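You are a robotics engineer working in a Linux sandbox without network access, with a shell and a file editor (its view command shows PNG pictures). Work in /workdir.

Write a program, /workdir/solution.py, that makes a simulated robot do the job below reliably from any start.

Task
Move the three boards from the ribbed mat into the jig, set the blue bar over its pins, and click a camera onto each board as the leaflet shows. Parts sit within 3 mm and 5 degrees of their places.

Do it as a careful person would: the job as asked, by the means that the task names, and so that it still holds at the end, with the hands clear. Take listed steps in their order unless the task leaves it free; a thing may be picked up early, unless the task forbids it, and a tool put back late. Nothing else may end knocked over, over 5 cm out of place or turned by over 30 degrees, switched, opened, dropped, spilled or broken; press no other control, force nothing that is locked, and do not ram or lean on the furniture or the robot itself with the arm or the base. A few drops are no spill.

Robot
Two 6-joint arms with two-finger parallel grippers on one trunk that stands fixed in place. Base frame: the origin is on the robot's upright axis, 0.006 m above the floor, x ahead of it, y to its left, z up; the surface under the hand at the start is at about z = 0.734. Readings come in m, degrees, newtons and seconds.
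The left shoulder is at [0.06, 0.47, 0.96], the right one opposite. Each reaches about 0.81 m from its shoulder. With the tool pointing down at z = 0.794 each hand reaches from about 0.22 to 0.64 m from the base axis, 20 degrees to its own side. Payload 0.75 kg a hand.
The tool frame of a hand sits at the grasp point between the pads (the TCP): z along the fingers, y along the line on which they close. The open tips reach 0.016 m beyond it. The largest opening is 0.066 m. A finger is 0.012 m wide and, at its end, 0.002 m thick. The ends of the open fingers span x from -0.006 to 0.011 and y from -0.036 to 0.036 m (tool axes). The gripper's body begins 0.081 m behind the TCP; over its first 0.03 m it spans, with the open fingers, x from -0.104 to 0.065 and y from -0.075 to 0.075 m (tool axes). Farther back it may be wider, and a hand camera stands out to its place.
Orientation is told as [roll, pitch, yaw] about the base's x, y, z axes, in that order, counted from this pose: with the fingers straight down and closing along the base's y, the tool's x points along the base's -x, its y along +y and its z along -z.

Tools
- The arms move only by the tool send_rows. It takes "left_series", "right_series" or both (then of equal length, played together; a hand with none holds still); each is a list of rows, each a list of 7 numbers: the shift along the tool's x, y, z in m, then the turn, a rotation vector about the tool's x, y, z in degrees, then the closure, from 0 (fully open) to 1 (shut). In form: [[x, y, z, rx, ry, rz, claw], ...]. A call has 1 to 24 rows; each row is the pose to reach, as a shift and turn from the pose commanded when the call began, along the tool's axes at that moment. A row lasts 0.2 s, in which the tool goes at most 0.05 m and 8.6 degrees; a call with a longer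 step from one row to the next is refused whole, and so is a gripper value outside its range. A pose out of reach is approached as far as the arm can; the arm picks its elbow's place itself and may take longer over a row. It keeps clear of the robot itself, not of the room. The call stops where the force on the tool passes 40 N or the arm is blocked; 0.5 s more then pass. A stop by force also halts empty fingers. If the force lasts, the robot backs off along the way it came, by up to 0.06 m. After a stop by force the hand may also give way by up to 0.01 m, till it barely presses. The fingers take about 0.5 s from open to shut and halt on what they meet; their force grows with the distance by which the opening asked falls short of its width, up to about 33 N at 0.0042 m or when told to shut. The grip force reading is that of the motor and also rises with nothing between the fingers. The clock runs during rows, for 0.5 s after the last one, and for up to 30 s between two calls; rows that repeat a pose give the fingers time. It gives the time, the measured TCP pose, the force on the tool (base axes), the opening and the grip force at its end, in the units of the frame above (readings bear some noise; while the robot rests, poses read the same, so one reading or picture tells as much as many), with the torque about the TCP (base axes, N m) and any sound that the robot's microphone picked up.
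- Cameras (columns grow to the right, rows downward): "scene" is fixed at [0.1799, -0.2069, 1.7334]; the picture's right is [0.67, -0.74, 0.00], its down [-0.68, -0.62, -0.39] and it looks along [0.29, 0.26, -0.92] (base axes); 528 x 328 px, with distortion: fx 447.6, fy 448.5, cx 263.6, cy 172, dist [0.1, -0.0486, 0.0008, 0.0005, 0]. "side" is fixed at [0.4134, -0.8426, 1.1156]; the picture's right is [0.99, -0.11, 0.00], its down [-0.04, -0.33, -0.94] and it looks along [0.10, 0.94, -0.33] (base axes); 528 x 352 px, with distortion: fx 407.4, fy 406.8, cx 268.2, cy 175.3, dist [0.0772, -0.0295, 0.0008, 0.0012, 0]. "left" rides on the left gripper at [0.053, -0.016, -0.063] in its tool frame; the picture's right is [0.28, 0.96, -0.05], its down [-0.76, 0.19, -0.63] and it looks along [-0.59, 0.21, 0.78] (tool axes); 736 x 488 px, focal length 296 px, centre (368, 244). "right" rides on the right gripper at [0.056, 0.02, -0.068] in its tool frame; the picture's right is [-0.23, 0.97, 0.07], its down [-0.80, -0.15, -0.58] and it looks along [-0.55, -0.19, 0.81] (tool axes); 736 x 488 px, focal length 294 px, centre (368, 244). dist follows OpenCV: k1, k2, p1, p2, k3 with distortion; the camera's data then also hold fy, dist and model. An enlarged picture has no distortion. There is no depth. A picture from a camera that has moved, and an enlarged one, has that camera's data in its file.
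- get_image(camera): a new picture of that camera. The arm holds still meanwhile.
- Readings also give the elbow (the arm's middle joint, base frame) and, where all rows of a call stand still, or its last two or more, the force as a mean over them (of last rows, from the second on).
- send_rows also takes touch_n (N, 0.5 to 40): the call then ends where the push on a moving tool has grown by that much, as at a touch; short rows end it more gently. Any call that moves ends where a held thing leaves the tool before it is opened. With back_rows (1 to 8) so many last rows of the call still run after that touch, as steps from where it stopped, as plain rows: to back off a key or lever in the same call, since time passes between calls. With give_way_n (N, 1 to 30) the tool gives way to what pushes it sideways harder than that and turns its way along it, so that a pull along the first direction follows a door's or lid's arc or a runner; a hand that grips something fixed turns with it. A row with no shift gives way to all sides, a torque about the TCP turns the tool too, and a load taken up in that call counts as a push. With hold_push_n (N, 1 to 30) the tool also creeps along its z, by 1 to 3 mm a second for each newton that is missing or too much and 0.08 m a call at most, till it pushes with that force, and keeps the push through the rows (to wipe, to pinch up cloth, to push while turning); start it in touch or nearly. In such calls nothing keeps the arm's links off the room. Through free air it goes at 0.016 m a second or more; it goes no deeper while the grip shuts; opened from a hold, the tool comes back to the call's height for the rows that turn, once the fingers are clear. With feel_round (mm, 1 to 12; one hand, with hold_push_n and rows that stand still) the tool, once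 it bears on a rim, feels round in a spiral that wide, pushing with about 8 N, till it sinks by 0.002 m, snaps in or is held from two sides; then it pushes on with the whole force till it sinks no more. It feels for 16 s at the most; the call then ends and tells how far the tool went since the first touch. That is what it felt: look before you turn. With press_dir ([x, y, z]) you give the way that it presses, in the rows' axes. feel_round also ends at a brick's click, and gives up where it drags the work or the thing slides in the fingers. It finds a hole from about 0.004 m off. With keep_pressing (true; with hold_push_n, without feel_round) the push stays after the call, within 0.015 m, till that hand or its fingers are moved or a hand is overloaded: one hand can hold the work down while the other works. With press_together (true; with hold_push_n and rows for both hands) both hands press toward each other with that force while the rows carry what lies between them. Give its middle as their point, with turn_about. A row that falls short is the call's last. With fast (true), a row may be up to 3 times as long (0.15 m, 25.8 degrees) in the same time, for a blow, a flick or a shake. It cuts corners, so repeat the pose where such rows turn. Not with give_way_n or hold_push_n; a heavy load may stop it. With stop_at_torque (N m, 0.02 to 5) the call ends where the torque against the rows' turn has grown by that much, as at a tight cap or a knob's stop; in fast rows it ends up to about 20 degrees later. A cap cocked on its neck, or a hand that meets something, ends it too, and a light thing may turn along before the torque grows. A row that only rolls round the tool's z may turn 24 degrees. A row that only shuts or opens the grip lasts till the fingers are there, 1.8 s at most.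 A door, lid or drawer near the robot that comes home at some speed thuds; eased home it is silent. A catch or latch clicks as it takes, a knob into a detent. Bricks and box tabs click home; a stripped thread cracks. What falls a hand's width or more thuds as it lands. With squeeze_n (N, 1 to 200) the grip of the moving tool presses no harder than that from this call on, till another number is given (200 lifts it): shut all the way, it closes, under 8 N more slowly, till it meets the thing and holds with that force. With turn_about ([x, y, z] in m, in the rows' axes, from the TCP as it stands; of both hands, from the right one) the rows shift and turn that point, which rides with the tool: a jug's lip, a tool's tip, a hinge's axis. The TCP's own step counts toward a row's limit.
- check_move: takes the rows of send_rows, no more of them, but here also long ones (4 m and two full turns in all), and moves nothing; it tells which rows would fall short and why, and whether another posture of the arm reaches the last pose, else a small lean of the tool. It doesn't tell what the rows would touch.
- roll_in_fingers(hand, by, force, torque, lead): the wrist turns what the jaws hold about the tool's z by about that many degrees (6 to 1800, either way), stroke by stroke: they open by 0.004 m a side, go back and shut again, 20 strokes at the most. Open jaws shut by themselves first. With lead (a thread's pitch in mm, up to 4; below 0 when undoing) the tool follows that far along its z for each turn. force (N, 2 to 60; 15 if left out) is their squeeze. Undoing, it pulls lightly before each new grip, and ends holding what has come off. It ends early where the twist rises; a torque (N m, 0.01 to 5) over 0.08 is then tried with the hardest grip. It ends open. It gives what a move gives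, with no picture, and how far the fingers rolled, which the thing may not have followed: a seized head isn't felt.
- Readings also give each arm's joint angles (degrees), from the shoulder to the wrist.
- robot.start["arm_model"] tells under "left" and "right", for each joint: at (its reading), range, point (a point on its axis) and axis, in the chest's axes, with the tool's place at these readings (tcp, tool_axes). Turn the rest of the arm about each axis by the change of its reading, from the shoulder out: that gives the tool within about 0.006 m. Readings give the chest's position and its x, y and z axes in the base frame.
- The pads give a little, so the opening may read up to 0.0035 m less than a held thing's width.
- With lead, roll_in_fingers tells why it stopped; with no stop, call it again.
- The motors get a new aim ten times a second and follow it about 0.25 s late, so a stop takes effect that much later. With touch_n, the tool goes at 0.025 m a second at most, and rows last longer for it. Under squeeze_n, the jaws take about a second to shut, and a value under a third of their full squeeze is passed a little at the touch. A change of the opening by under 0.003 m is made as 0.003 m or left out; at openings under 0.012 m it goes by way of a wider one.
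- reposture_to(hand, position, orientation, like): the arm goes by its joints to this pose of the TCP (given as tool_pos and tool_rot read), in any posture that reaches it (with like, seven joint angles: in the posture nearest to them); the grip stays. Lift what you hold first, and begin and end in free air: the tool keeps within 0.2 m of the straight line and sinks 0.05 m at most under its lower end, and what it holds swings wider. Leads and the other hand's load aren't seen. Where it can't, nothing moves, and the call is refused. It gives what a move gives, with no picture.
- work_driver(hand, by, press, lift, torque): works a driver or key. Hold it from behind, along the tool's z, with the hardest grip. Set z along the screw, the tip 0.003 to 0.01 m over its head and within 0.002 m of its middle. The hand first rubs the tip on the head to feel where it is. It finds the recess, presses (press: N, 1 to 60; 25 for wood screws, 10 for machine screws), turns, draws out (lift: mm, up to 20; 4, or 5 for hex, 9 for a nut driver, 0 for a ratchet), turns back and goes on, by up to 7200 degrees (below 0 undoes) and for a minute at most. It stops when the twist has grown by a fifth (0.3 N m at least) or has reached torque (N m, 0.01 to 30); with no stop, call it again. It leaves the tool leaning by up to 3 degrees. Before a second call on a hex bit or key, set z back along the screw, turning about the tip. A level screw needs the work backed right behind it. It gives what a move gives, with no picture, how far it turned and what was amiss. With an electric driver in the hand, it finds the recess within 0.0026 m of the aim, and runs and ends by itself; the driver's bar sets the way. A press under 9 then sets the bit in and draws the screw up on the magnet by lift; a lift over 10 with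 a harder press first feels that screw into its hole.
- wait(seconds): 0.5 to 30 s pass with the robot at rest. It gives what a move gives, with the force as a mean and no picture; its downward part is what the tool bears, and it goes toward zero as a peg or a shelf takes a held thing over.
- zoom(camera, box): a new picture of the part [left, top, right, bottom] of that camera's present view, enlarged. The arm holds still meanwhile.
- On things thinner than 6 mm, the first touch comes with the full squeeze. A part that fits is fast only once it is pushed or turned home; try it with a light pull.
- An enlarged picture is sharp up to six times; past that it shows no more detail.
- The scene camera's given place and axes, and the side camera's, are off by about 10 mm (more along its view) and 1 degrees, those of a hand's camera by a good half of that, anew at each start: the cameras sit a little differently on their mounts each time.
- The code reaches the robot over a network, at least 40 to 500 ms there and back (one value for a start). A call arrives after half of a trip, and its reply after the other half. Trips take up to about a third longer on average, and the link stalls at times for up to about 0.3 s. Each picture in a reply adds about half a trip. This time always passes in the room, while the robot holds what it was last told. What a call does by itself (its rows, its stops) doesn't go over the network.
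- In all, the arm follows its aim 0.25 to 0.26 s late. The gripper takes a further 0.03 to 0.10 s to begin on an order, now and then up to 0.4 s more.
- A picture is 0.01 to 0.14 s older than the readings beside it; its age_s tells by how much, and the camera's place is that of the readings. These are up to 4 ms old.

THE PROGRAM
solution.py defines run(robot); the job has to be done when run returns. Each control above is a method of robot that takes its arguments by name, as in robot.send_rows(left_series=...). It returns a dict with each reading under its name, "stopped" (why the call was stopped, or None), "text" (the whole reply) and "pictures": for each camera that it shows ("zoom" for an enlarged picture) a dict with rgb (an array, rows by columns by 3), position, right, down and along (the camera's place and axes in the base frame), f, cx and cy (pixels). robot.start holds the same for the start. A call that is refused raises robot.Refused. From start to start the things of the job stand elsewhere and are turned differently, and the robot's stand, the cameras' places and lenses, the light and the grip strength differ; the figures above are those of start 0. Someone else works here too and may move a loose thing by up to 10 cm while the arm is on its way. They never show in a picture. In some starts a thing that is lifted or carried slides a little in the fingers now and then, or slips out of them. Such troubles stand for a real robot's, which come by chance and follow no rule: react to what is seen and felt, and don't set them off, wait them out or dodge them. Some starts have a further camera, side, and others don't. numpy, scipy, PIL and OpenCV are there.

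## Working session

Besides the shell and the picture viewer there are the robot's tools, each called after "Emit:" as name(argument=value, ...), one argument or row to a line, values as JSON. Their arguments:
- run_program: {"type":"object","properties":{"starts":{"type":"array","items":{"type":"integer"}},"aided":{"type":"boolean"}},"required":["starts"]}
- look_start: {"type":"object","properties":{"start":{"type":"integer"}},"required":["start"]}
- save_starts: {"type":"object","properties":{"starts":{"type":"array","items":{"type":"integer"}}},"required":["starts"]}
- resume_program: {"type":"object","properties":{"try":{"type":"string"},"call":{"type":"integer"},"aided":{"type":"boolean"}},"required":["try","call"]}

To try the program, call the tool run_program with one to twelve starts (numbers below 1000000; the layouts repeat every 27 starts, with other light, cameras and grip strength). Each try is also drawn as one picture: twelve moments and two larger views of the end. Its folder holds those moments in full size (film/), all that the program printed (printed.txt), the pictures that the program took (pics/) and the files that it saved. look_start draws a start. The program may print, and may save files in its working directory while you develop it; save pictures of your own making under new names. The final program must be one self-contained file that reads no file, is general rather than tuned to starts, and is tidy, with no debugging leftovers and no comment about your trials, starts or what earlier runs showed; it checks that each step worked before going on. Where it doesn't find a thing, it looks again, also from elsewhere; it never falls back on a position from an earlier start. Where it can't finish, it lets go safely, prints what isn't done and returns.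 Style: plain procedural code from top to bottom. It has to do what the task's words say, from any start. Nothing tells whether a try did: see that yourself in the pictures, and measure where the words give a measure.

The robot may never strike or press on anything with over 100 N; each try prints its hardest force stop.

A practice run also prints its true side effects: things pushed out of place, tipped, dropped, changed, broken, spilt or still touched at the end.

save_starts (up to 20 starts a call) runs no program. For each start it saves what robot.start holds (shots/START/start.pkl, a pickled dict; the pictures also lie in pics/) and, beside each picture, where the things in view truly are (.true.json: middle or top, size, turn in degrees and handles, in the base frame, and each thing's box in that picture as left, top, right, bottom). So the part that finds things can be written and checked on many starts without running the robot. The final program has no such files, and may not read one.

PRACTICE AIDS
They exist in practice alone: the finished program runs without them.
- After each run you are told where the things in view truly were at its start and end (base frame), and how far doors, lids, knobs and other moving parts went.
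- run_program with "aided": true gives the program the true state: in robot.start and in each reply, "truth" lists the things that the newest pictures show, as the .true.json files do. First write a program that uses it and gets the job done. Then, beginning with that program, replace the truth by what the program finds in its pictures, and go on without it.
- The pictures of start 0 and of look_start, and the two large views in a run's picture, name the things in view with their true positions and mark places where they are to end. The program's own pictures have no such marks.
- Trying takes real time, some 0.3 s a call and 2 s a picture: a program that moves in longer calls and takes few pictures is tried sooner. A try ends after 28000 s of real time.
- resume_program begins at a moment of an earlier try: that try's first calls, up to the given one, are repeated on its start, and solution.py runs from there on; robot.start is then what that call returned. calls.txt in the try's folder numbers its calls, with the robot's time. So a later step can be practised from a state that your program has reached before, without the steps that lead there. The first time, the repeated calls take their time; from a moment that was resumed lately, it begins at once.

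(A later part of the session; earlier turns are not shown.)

View /workdir/v/a.png

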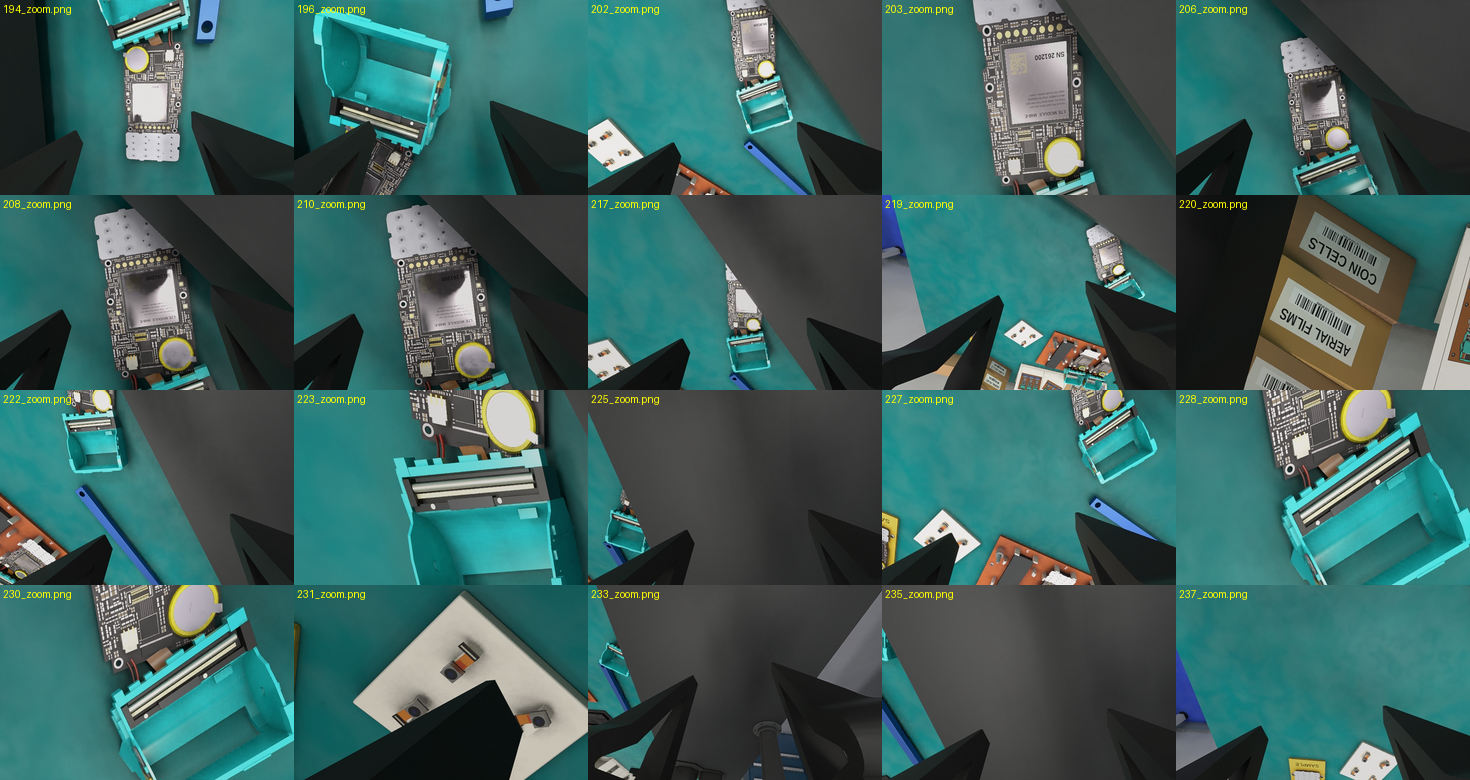

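```bash
cd /workdir && wc -l vis.py mot.py job.py dev.py
```

```text
  380 vis.py
  243 mot.py
  927 job.py
  141 dev.py
 1691 total
```

```bash
cd /workdir && sed -n 1,420p job.py
```

```text
from mot import *

# ---------------------------------------------------------------- the things of the job
# A thing has a "kind" and a "place"; while held, a "grip" (the hand's pose in its frame) and the "side" that holds it;
# once in place, a "seat" in the jig's frame. A kind tells, in the thing's own frame:
#   seeing    stages: ever finer shapes, each with its grain     tops: heights over the bench at which it may lie
#             sway: doubt of its roll     proof: share of edges that proves it     apart: least distance of two
#             field: half the width of a view that searches for it
#   taking    boxes: its bulk     foot: its height when it lies on the bench     grips: the grips to choose from
#             width, opening, release: the fingers' gap when holding, nearing and leaving it     squeeze: in N
#             grip_stops: heights over the grip at which the hand halts, with the play allowed aside and in height
#   carrying  take_tilts, put_tilts: slight tilts allowed for the sake of reach     travel: the hand's height
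#             way_in, way_down: the poses by which it nears its seat, or the bench
#   seating   descent: heights at which it is lined up, to within play     probing: lengthwise shift at a new try
#             seating: forces to press with, each with a radius to rattle by
#             proud, slack: how high, and how far off in x, y and yaw, it may be seen when it is home


def make_grips(point, leans, flips=(0, 180), headings=(0,)):
    """Grips across the thing's y axis, with the fingers' lowest corner at the point, turned by each heading."""
    corners = 5 * np.sin(np.radians(leans))
    leaning = [pose(np.add(point, (corner, 0, abs(corner))), (0, -lean, 0)) for lean, corner in zip(leans, corners)]
    return np.array([pose(turn=(0, 0, heading)) @ tips @ pose(turn=(0, 0, flip)) @ DOWN
                     for tips, flip, heading in product(leaning, flips, headings)])


def make_tilts(rolls, pitches=(0,), yaws=(0,), slight=(3, 6, 6), least=0):
    """Tilts, each with a cost that grows from the least as its angles pass those that count as slight."""
    return [(pose(turn=(0, 0, angles[2])) @ pose(turn=(*angles[:2], 0)), least + norm(np.divide(angles, slight)) ** 2)
            for angles in product(rolls, pitches, yaws)]


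def laying_out(*steps):
    """A lifted board's printer hangs from its hinge, so the board comes down nose up and backwards to lay it out."""
    return [pose((61 + ahead, 0, height), (0, -tilt, 0)) @ pose((-61, 0, 0)) for ahead, height, tilt in steps]


BOARD = {
    "name": "board", "stages": [(BOARD_ROUGH, 1.5), (BOARD_FINE, .3)],
    "tops": (20, 45), "sway": 2, "proof": .6, "apart": 45, "field": 150,
    "boxes": [(-62, 61, -31, 31, -5.5, 4), (61, 130, -41, 41, -5.5, 35), (61, 100, -41, 41, -66, 0)], "foot": 6.3,
    "grips": np.vstack([make_grips((4, .45, -4.2), range(-15, 46, 5)),
                        make_grips((4, .45, -4.2), (-35, -25), flips=(0,))]),
    "width": 61, "opening": WIDEST, "release": WIDEST, "squeeze": 200, "grip_stops": [(0, 1.5, 1)],
    "take_tilts": make_tilts((-2, 0, 2)), "put_tilts": make_tilts(range(-6, 7, 3)), "travel": 145,
    "way_in": laying_out((25, 62, 15), (0, 42, 8), (0, 24, 0)),
    "way_down": laying_out((70, 80, 15), (30, 52, 15), (0, 31, 0), (0, 15, 0)),
    "descent": (12, 7), "play": .6, "probing": 0, "seating": [(7, 2), (7, 4)], "proud": 1.2, "slack": (2, 2, 4.4)}
BAR = {
    "name": "bar", "stages": [(BAR_EDGES, 2), (BAR_EDGES, .6)],
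    "tops": (17, 45), "sway": .05, "proof": .62, "apart": 100, "field": 200,
    "boxes": [(-152, 152, -8, 8, -15, 0)], "foot": 17,
    "grips": make_grips((-77, 0, -10), (0, 5, 10), flips=(180,), headings=(0, 180)),
    "width": 16, "opening": 36, "release": 36, "squeeze": 200, "grip_stops": [(0, 1.5, 1)],
    "take_tilts": make_tilts(range(-15, 16, 5)), "put_tilts": make_tilts(range(-15, 16, 5)), "travel": 110,
    "way_in": [pose((0, 0, 54)), pose((0, 0, 40))], "way_down": [pose((0, 0, 20))],
    "descent": (32, 28), "play": .6, "probing": 4, "seating": [(5, 2), (5, 3), (5, 3)],
    "proud": 5, "slack": (12, 3, 1.5)}
CAMERA = {
    "name": "camera", "stages": [(MODULE_EDGES, .5), (MODULE_EDGES, .2)],
    "tops": (9, 28, 47), "sway": 2, "proof": .68, "apart": 25, "field": 70,
    "boxes": [(-17.4, -13.5, -8.1, 3.1, -.3, .9), (-13.5, -4, -3.1, 3.1, -.3, .4), (-4.2, 4.2, -4.2, 4.2, -.3, 4.5)],
    "foot": .3, "grips": make_grips((0, 0, 1.2), range(-30, 46, 5)),
    "width": 8.3, "opening": 17, "release": 15, "squeeze": 32, "grip_stops": [(0, 1.5, 1)],
    "take_tilts": make_tilts((-4, 0, 4), (-5, 0, 5), range(-15, 16, 5)),
    "put_tilts": [*make_tilts(np.linspace(-4.5, 4.5, 7), (-8, -4, 0, 4), (-1, 0, 1), slight=(3, 6, 2)),
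                  *make_tilts(range(-18, 19, 2), (-4, -2, 0), slight=(6, 4, 2), least=5.5)],
    "travel": 95, "way_in": [pose((0, 0, 28)), pose((0, 0, 14))], "way_down": [pose((0, 0, 18))],
    "descent": (7,), "play": .8, "probing": 0, "seating": [(2, 0)], "proud": 2.9, "slack": (1.2, 1.2, 1.9)}
JIG = {
    "name": "jig", "stages": [(JIG_EDGES, 3), (JIG_EDGES, .6)], "posts": JIG_POSTS, "covers": [],
    "tops": (8,), "sway": 2, "proof": .6, "apart": 100,
    "boxes": [(-106, 106, -156, 156, -8, 21), (-86, -70, 134, 150, 0, 44), (-86, -70, -150, -134, 0, 44)]}
REST = {
    "name": "module rest", "stages": [(REST_EDGES, 2), (REST_EDGES, .7)],
    "tops": (15,), "sway": 2, "proof": .82, "apart": 100, "boxes": [(-48, 48, -52, 52, -15, 0)]}

# A fallen bar is held nearer its middle; "righted" tells what a quarter turn makes of it.
FIRM_BAR = {**BAR, "grips": make_grips((-46, 0, -11), (0, 5, 10), flips=(180,), headings=(0, 180)),
            "grip_stops": [(0, 6, 7)]}
BAR_ON_SIDE = {**FIRM_BAR, "stages": [(BAR_SIDE_EDGES, 2), (BAR_SIDE_EDGES, .6)], "sway": 1, "width": 12,
               "righted": (FIRM_BAR, pose((0, 6, -8), (-90, 0, 0)))}
BAR_ON_BACK = {**FIRM_BAR, "stages": [(BAR_BACK_EDGES, 2), (BAR_BACK_EDGES, .6)], "sway": 1,
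               "righted": (BAR_ON_SIDE, pose((0, 8, -6), (-90, 0, 0)))}
# Among a board's parts the fingers have little room beside a camera.
CAMERA_ON_BOARD = {**CAMERA, "grips": make_grips((0, 0, 1.4), range(-30, 46, 5)), "opening": 13, "release": 11.5,
                   "grip_stops": [(6, .6, 1.5), (0, 1.5, 1)]}
CAMERA_ON_BACK = {**CAMERA_ON_BOARD, "stages": [(MODULE_BACK_EDGES, .5), (MODULE_BACK_EDGES, .25)], "proof": .74,
                  "release": 15}

IN_SLOT = [pose((-30, y, 16)) for y in SLOTS]
ON_PINS = [pose((-77.8, 0, 32), (0, 0, turn)) for turn in (90, -90)]
ON_BOARD = pose((46.77, -5.02, 1.35))
ON_FLEX = pose((-8.9, 0, .4)) @ make_grips((0, 0, 0), (40, 45, 50), flips=(180,), headings=range(-30, 31, 15))
ON_SHIELD = pose((13, 2, 2)) @ make_grips((0, 0, 0), (30, 35, 40), flips=(180,), headings=range(-30, 31, 15))
PLATFORM = (np.eye(4), (-500, 205, -800, 800, 0, 845))  # the robot's own
BEHIND_JIG = (160, 600, -900, 900, 0, 300)
MAT_UNDER_BOARD = (-80, 80, -50, 50, -20, -6)
SAMPLE_BOARD = (-95, 69, -38, 46, -8, 5)
BENCH_POINTS = [(490, 230), (500, -100), (340, -150), (500, -340), (350, 90),
                (500, 80), (430, 380), (380, -380), (600, 330), (600, -420)]  # views that cover all that is in reach
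DOUBTS = [(0, 0, 0, 0), (12, -10, 0, 0), (12, 10, 0, 0),
          (30, 0, 5, 0), (30, 0, -5, 0), (30, 0, 0, 5), (30, 0, 0, -5)]  # least reach, height, roll, pitch
ROUGH_BENCH = 740  # its height for the first look round; it is then measured
TRAVEL_HEIGHT = 100
PRESSING_ROLL = 5  # a camera that is rolled further does not snap in
TRIES = 30


def postures(kind):
    """The ways in which a thing of the kind may be found lying."""
    if kind["name"] == "bar":
        return BAR, BAR_ON_SIDE, BAR_ON_BACK
    return (kind, CAMERA_ON_BACK) if kind is CAMERA_ON_BOARD else (kind,)


def things_of(cell, kind):
    return [thing for thing in cell["things"] if thing["kind"]["name"] == kind["name"]]


def usable(things):
    return [thing for thing in things if "aside" not in thing]


# ---------------------------------------------------------------- planning


def obstacles(cell, but=None):
    others = [thing for thing in cell["things"] if thing is not but]
    return cell["fixed"] + [(thing["place"], box) for thing in others for box in thing["kind"]["boxes"]]


def clearance(places, points, blocks):
    """For each of the places, how near the points that ride on it come to any block."""
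    room = np.full(len(places), 100.0)
    for frame, (x0, x1, y0, y1, _, top) in blocks:
        relative = inv(frame) @ places
        x, y, z = np.swapaxes(relative[:, :3, :3] @ points.T + relative[:, :3, 3:], 0, 1)
        room = np.minimum(room, np.max([x0 - x, x - x1, y0 - y, y - y1, z - top], axis=0).min(1))
    return room


def hand_points(opening):
    half = *product((28, -28), range(15, 76, 15), [80]), (-106, 25, 111), (-85, 25, 118), (56, 28, 72), (66, 28, 88)
    body = [(x, side * y, -depth) for side in (1, -1) for x, y, depth in half]
    corners = np.vstack([finger_corners(opening, side, (25, 36, 47, 58, 69)) for side in (1, -1)])
    return np.vstack([body, corners, (corners[::2] + corners[1::2]) / 2])


def outline_points(kind):
    return np.array([(x, y, box[4]) for box in kind["boxes"]
                     for x in np.linspace(*box[:2], 7) for y in np.linspace(*box[2:4], 3)])


def backed_off(hands, height):
    """Hand poses that much higher: the first 30 mm straight up, the rest half way back along the fingers."""
    hands = np.array(hands)
    slant = np.maximum(np.asarray(height) - 30, 0)[..., None] / 2
    hands[..., :2, 3] += slant * hands[..., :2, 2] / hands[..., 2:3, 2]
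    hands[..., 2, 3] += height
    return hands


def aloft(cell, hands, height=TRAVEL_HEIGHT):
    return backed_off(hands, np.maximum(cell["bench"] + height - hands[..., 2, 3], 0))


def strain(cell, side, thing, places, grips, way=()):
    """Grows as taking the thing, or putting it by that way, brings the hand near the arm's limits or other things."""
    kind = thing["kind"]
    stations = [places @ step @ grips for step in (*way[:1], np.eye(4))]
    reach = np.min([spare_reach(side, hands) for hands in (*stations, aloft(cell, stations[0], kind["travel"]))], 0)
    room = np.min([clearance(hands, hand_points(kind["opening"]), obstacles(cell, thing)) for hands in stations], 0)
    return np.exp(np.minimum((12 - reach) / 5, 20)) + np.exp(np.minimum((8 - room) / 4, 20))


def awkwardness(grips):
    """Fingers that stand upright hold best, and a camera that looks straight down sees best."""
    lean, slant = np.degrees(np.arccos(np.clip(-grips[:, 2, :3] @ [[0, -.6], [0, 0], [1, .8]], -1, 1))).T
    return (lean / 40) ** 2 + (slant / 42) ** 4


def eased(cell, side, thing, place, grips, way=()):
    """For each grip, the least strain with the thing at the place, and the slight tilt that gives it."""
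    tilts = thing["kind"]["put_tilts" if way else "take_tilts"]
    costs = np.array([cost + strain(cell, side, thing, place @ tilt, grips, way) for tilt, cost in tilts])
    return costs.min(0), [tilts[i][0] for i in costs.argmin(0)]


def winding(side, hands):
    """The turn of the wrist's last joint, scaled so that a change of it counts as a cost."""
    return joints_for(side, hands.reshape(-1, 4, 4))[:, 5] / 200


def free_spots(cell, thing):
    """Some thousand places on the bare bench for the thing, and how cramped each is."""
    kind = thing["kind"]
    turns = np.array([pose((0, 0, cell["bench"] + kind["foot"]), (0, 0, yaw)) for yaw in range(0, 360, 10)])
    spots = np.vstack([pose((x, y, 0)) @ turns for x in range(250, 480, 10) for y in range(-300, 301, 15)])
    blocks = [block for block in obstacles(cell, thing) if block is not cell["floor"]]
    room = np.min([clearance(spots @ pose((ahead, 0, 0)), outline_points(kind) * (1, 1, 0) - (0, 0, 50), blocks)
                   for ahead in (0, kind["way_down"][0][0, 3] * 0.6)], axis=0)
    free = np.random.default_rng(0).permutation(np.flatnonzero(room >= min(0, room.max())))[:4000]
    elbow_room = clearance(spots[free] @ DOWN, hand_points(WIDEST), [PLATFORM])
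    return spots[free], np.exp((30 - room[free]) / 8) + 4 * np.exp(-elbow_room / 35)


def plan(cell, thing, seats):
    """The best arm and grip for moving the thing, and its seat; or a free spot, if it has to be taken anew there."""
    kind, place = thing["kind"], thing["place"]
    if "grip" in thing:
        grips, takes = np.array([thing["grip"], *kind["grips"]]), {(thing["side"], 0): 0}
    else:
        grips = kind["grips"]
        takes = {(side, i): cost for side in SHOULDERS
                 for i, cost in enumerate(awkwardness(grips) + eased(cell, side, thing, place, grips)[0])}
    if "righted" in kind or kind is CAMERA_ON_BACK:
        side, i = min(takes, key=takes.get)
        return {"cost": takes[side, i], "side": side, "grip": grips[i]}
    puts, ways = [], []
    for side, seat in product(SHOULDERS, seats):
        goal = cell["jig"]["place"] @ seat
        wound = winding(side, goal @ grips)
        carrying = abs(wound - winding(side, place @ grips)) + 6 * thing.get("misses", 0)
        for i, cost in enumerate(awkwardness(grips) + eased(cell, side, thing, goal, grips, kind["way_in"])[0]):
            puts.append((cost, side, i, wound[i]))
            ways.append({"cost": takes.get((side, i), np.inf) + carrying[i] + cost,
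                         "side": side, "grip": grips[i], "seat": seat})
    relay_cost = 4 + 4 * thing.get("relays", 0) + 4 * ("grip" in thing)
    if min(way["cost"] for way in ways) > min(takes.values()) + min(puts)[0] + relay_cost:
        spots, cramped = free_spots(cell, thing)
        onward = np.min([strain(cell, side, thing, spots, grips[i]) + abs(wound - winding(side, spots @ grips[i]))
                         + cost for cost, side, i, wound in sorted(puts)[:5]], axis=0)
        for side, i in sorted(takes, key=takes.get)[:8]:
            costs = (takes[side, i] + abs(winding(side, spots @ grips[i]) - winding(side, place @ grips[i]))
                     + strain(cell, side, thing, spots, grips[i], kind["way_down"]) + cramped + onward + relay_cost)
            ways.append({"cost": costs.min(), "side": side, "grip": grips[i], "spot": spots[costs.argmin()]})
    return min(ways, key=lambda way: way["cost"])


# ---------------------------------------------------------------- moving about


def travel(cell, arm, goal, height=TRAVEL_HEIGHT, load=()):
    """Takes the hand to the goal at travel height, turning it round in the open if need be."""
    side = arm["side"]
    if arm["hand"][2, 3] < cell["bench"] + height - 15:
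        withdraw(cell, arm, height)
    start, routes, merits = arm["hand"], [], []
    for spin in (0, 1, -1):
        routes.append(direct := between(start, goal, 30, spin))
        for skip in (0, len(direct) // 4):
            turning = np.array(direct[skip:len(direct) - skip])
            turning[:, :2, 3] = 390, 0.6 * SHOULDERS[side][1]
            routes.append([*between(start, turning[0], 30), *turning[1:], *between(turning[-1], goal, 30)])
    for route in routes:
        hands = np.array([start, *route])
        jump = abs(np.diff(joints_for(side, hands), axis=0)).max()
        room = clearance(hands[1:], np.vstack([hand_points(arm["width"]), *load]), cell["fixed"]).min()
        merits.append(min(10, spare_reach(side, hands[1:]).min(), room, 40 - jump) - len(route) / 20)
    drive(arm, joints_for(side, np.array(routes[np.argmax(merits)])), 45)


def withdraw(cell, arm, height):
    hand = arm["hand"]
    glide(arm, raised(hand, 30), aloft(cell, hand, max(height, hand[2, 3] + 31 - cell["bench"])))


def park(cell, arm):
    place = pose((300, 1.1 * SHOULDERS[arm["side"]][1], 950)) @ DOWN
    if distance(arm["hand"], place) > 30:
        travel(cell, arm, place)


def use(cell, side):
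    """The arm of that side, with the other one out of its way."""
    park(cell, cell["arms"][OTHER[side]])
    return cell["arms"][side]


def lower(arm, depth, step):
    """Lowers the hand till it bears on something; tells whether it does."""
    start = arm["hand"]
    while start[2, 3] - arm["hand"][2, 3] < depth:
        height = arm["hand"][2, 3]
        nudge(arm, raised(start, height - start[2, 3] - step), free=False)
        if height - arm["hand"][2, 3] < step / 2:
            return True
    return False


def plumb(arm, place, grip):
    """The hand's goal for that grip on a level place; the way is turned back by as much as the wrist is read askew."""
    askew = np.clip(np.degrees(np.cross(place[:3, 2], (0, 0, 1))), -6, 6)
    way = (place @ grip - arm["hand"])[:3, 3]
    return pose(apply(pose(turn=askew), way) - way) @ place @ grip


def close_in(arm, goal, play, height_play):
    """Nudges the hand till it stands at the goal; it isn't lifted for a trifle, as the shoulder jerks when reversed."""
    sunk = 0
    for tries in range(10):
        nudge(arm, raised(goal, sunk))
        *aside, above = (arm["hand"] - goal)[:3, 3]
        if norm(aside) < play * 1.1 ** tries and abs(above) < height_play + tries / 4:
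            return
        if above > 8:
            break
        sunk = above if -height_play < above < 0 else 0
    raise Mishap("the hand did not get to its goal")


def touch(arm, goal):
    """Sets the hand down on what lies under it at the goal."""
    for _ in range(5):
        close_in(arm, raised(goal, 5), 0.7, 2)
        nudge(arm, raised(goal, -1.5), free=False)
        if distance(arm["hand"], goal) < 1.4:
            return
    raise Mishap("the fingers did not land where they should")


def sink(arm, goal):
    """Lowers the hand toward the goal as far as it gets, in steps so short that it hardly veers where it is held up."""
    gap = np.inf
    while gap > 11 and (arm["hand"] - goal)[2, 3] < gap - 4:
        gap = (arm["hand"] - goal)[2, 3]
        nudge(arm, raised(goal, gap - 8 if gap > 11 else 0), free=False)


# ---------------------------------------------------------------- looking


def hide_thing(view, thing):
    for box in thing["kind"]["boxes"]:
        hide(view, apply(thing["place"], corners_of(box)))


def sight(arm, kind, guesses, reach, twist, cover=None):
    """Looks closely for a thing near the guesses; gives its pose and how well it was made out."""
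    edges = kind["stages"][-1][0]
    margins = np.max(reach) * corners_of((-1, 1, -1, 1, 0, 0))
    view = arm["view"] = look(arm, apply(guesses[0], np.vstack([edges[:, :3] + margin for margin in margins])))
    if cover:
        hide_thing(view, cover)
    return home_in(view, kind, guesses, reach, twist)


def locate(arm, thing, reach, twist=4, cover=None, guesses=()):
    """Brings the thing's place up to date; the wider the reach, the more its height and tilt are in doubt too."""
    doubts = [pose((0, 0, height), (roll, pitch, 0)) for least, height, roll, pitch in DOUBTS if np.max(reach) >= least]
    place, share = sight(arm, thing["kind"], guesses or thing["place"] @ doubts, reach, twist, cover)
    if share < thing["kind"]["proof"] - 0.2:
        raise Mishap(f"the {thing['kind']['name']} was not seen where it was expected")
    thing["place"] = place


def in_sight(arm, thing):
    """Tells whether the fingers leave enough of the thing in view to measure it."""
    return count_shown(blank_view(arm), thing["place"], thing["kind"]["stages"][-1][0]) >= 45


def crosswise_edges(arm, thing):
    """Which of the thing's crosswise edges show in the last picture; only they tell where it lies lengthwise."""
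    edges = thing["kind"]["stages"][-1][0]
    return match_edges(arm["view"], edges[abs(edges[:, 4]) > 0.7], thing["place"], 0.5)[3]


def on_sample_card(view, board):
    return fit([(view, SAMPLE_CARD_EDGES)], board, (8, 6, 4, 3, 2))[1] > 0.65


def discover(cell, arm, view, kind, guesses, count):
    """Adds the things of the kind that lie at the guesses, each checked close up, till that many are known."""
    shape, grain = kind["stages"][0]
    reach = (45, 10) if kind["name"] == "bar" else 5 * grain
    reaches, leeway = grain * np.array([6, 4, 3, 2, 1.4, 1]), (40, 40, 20, 2 * kind["sway"], 4, 15)
    for guess in guesses:
        known = things_of(cell, kind)
        place, share = best_of(fit([(view, shape)], guess @ pose(turn=(0, 0, yaw)), reaches, leeway) for yaw in (0, 90))
        taken = any(distance(thing["place"], place) < max(kind["apart"], 45 * ("seat" in thing)) for thing in known)
        if len(known) >= count or share < 0.6 or taken or abs(place - guess)[2, 3] > 45:
            continue
        sightings = []
        for posture in postures(kind):
            seen, share = sight(arm, posture, [place, place @ pose(turn=(0, 0, 180))], reach, 5)
            new = all(distance(thing["place"], seen) > 15 for thing in known)
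            if kind["name"] == "board" and on_sample_card(view, seen):
                cell["fixed"].append((seen, SAMPLE_BOARD))
            elif share > posture["proof"] and new and abs(seen - guess)[2, 3] < 45:
                sightings.append(({"kind": posture, "place": seen}, (share - 0.6) * len(posture["stages"][-1][0])))
        if sightings:
            cell["things"].append(best_of(sightings)[0])


def overlook(cell, side, point, height):
    """Brings the hand to where its camera looks down on the point between the fingers."""
    arm = use(cell, side)
    x, y = point - SHOULDERS[side][:2]
    facing = pose((*SHOULDERS[side][:2], cell["bench"] + height), (0, 0, np.degrees(np.arctan2(y, x))))
    out = np.clip(np.hypot(x, y) - 0.25 * height, 260, 560 - 0.2 * height)
    open_to(arm, WIDEST)
    travel(cell, arm, facing @ pose((out, arm["mount"][1, 3] * height / 120, 0)) @ DOWN)
    return arm


def survey(cell, wanted, points, reach, side=None):
    """Looks round one point after another till the wanted number of each kind is known; tells whether it is."""
    for point in np.array(points):
        if all(len(things_of(cell, kind)) >= count for kind, count in wanted):
            break
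        arm = overlook(cell, side or ("left" if point[1] > 0 else "right"), point, min(reach + 80, 280))
        centre, coarseness = pose((*point, cell["bench"])), 1.5 if reach > 150 else 1
        view = look(arm, apply(centre, corners_of((-reach - 15, reach + 15) * 2 + (0, 15))))
        for kind, count in wanted:
            for top, posture in product(kind["tops"] if "jig" in cell else kind["tops"][:1], postures(kind)):
                if len(things_of(cell, kind)) < count:
                    shape, grain = posture["stages"][0]
                    guesses = scan(view, shape, raised(centre, top), reach, 180, grain * coarseness, 2 * count)
                    discover(cell, arm, view, posture, guesses, count)
```

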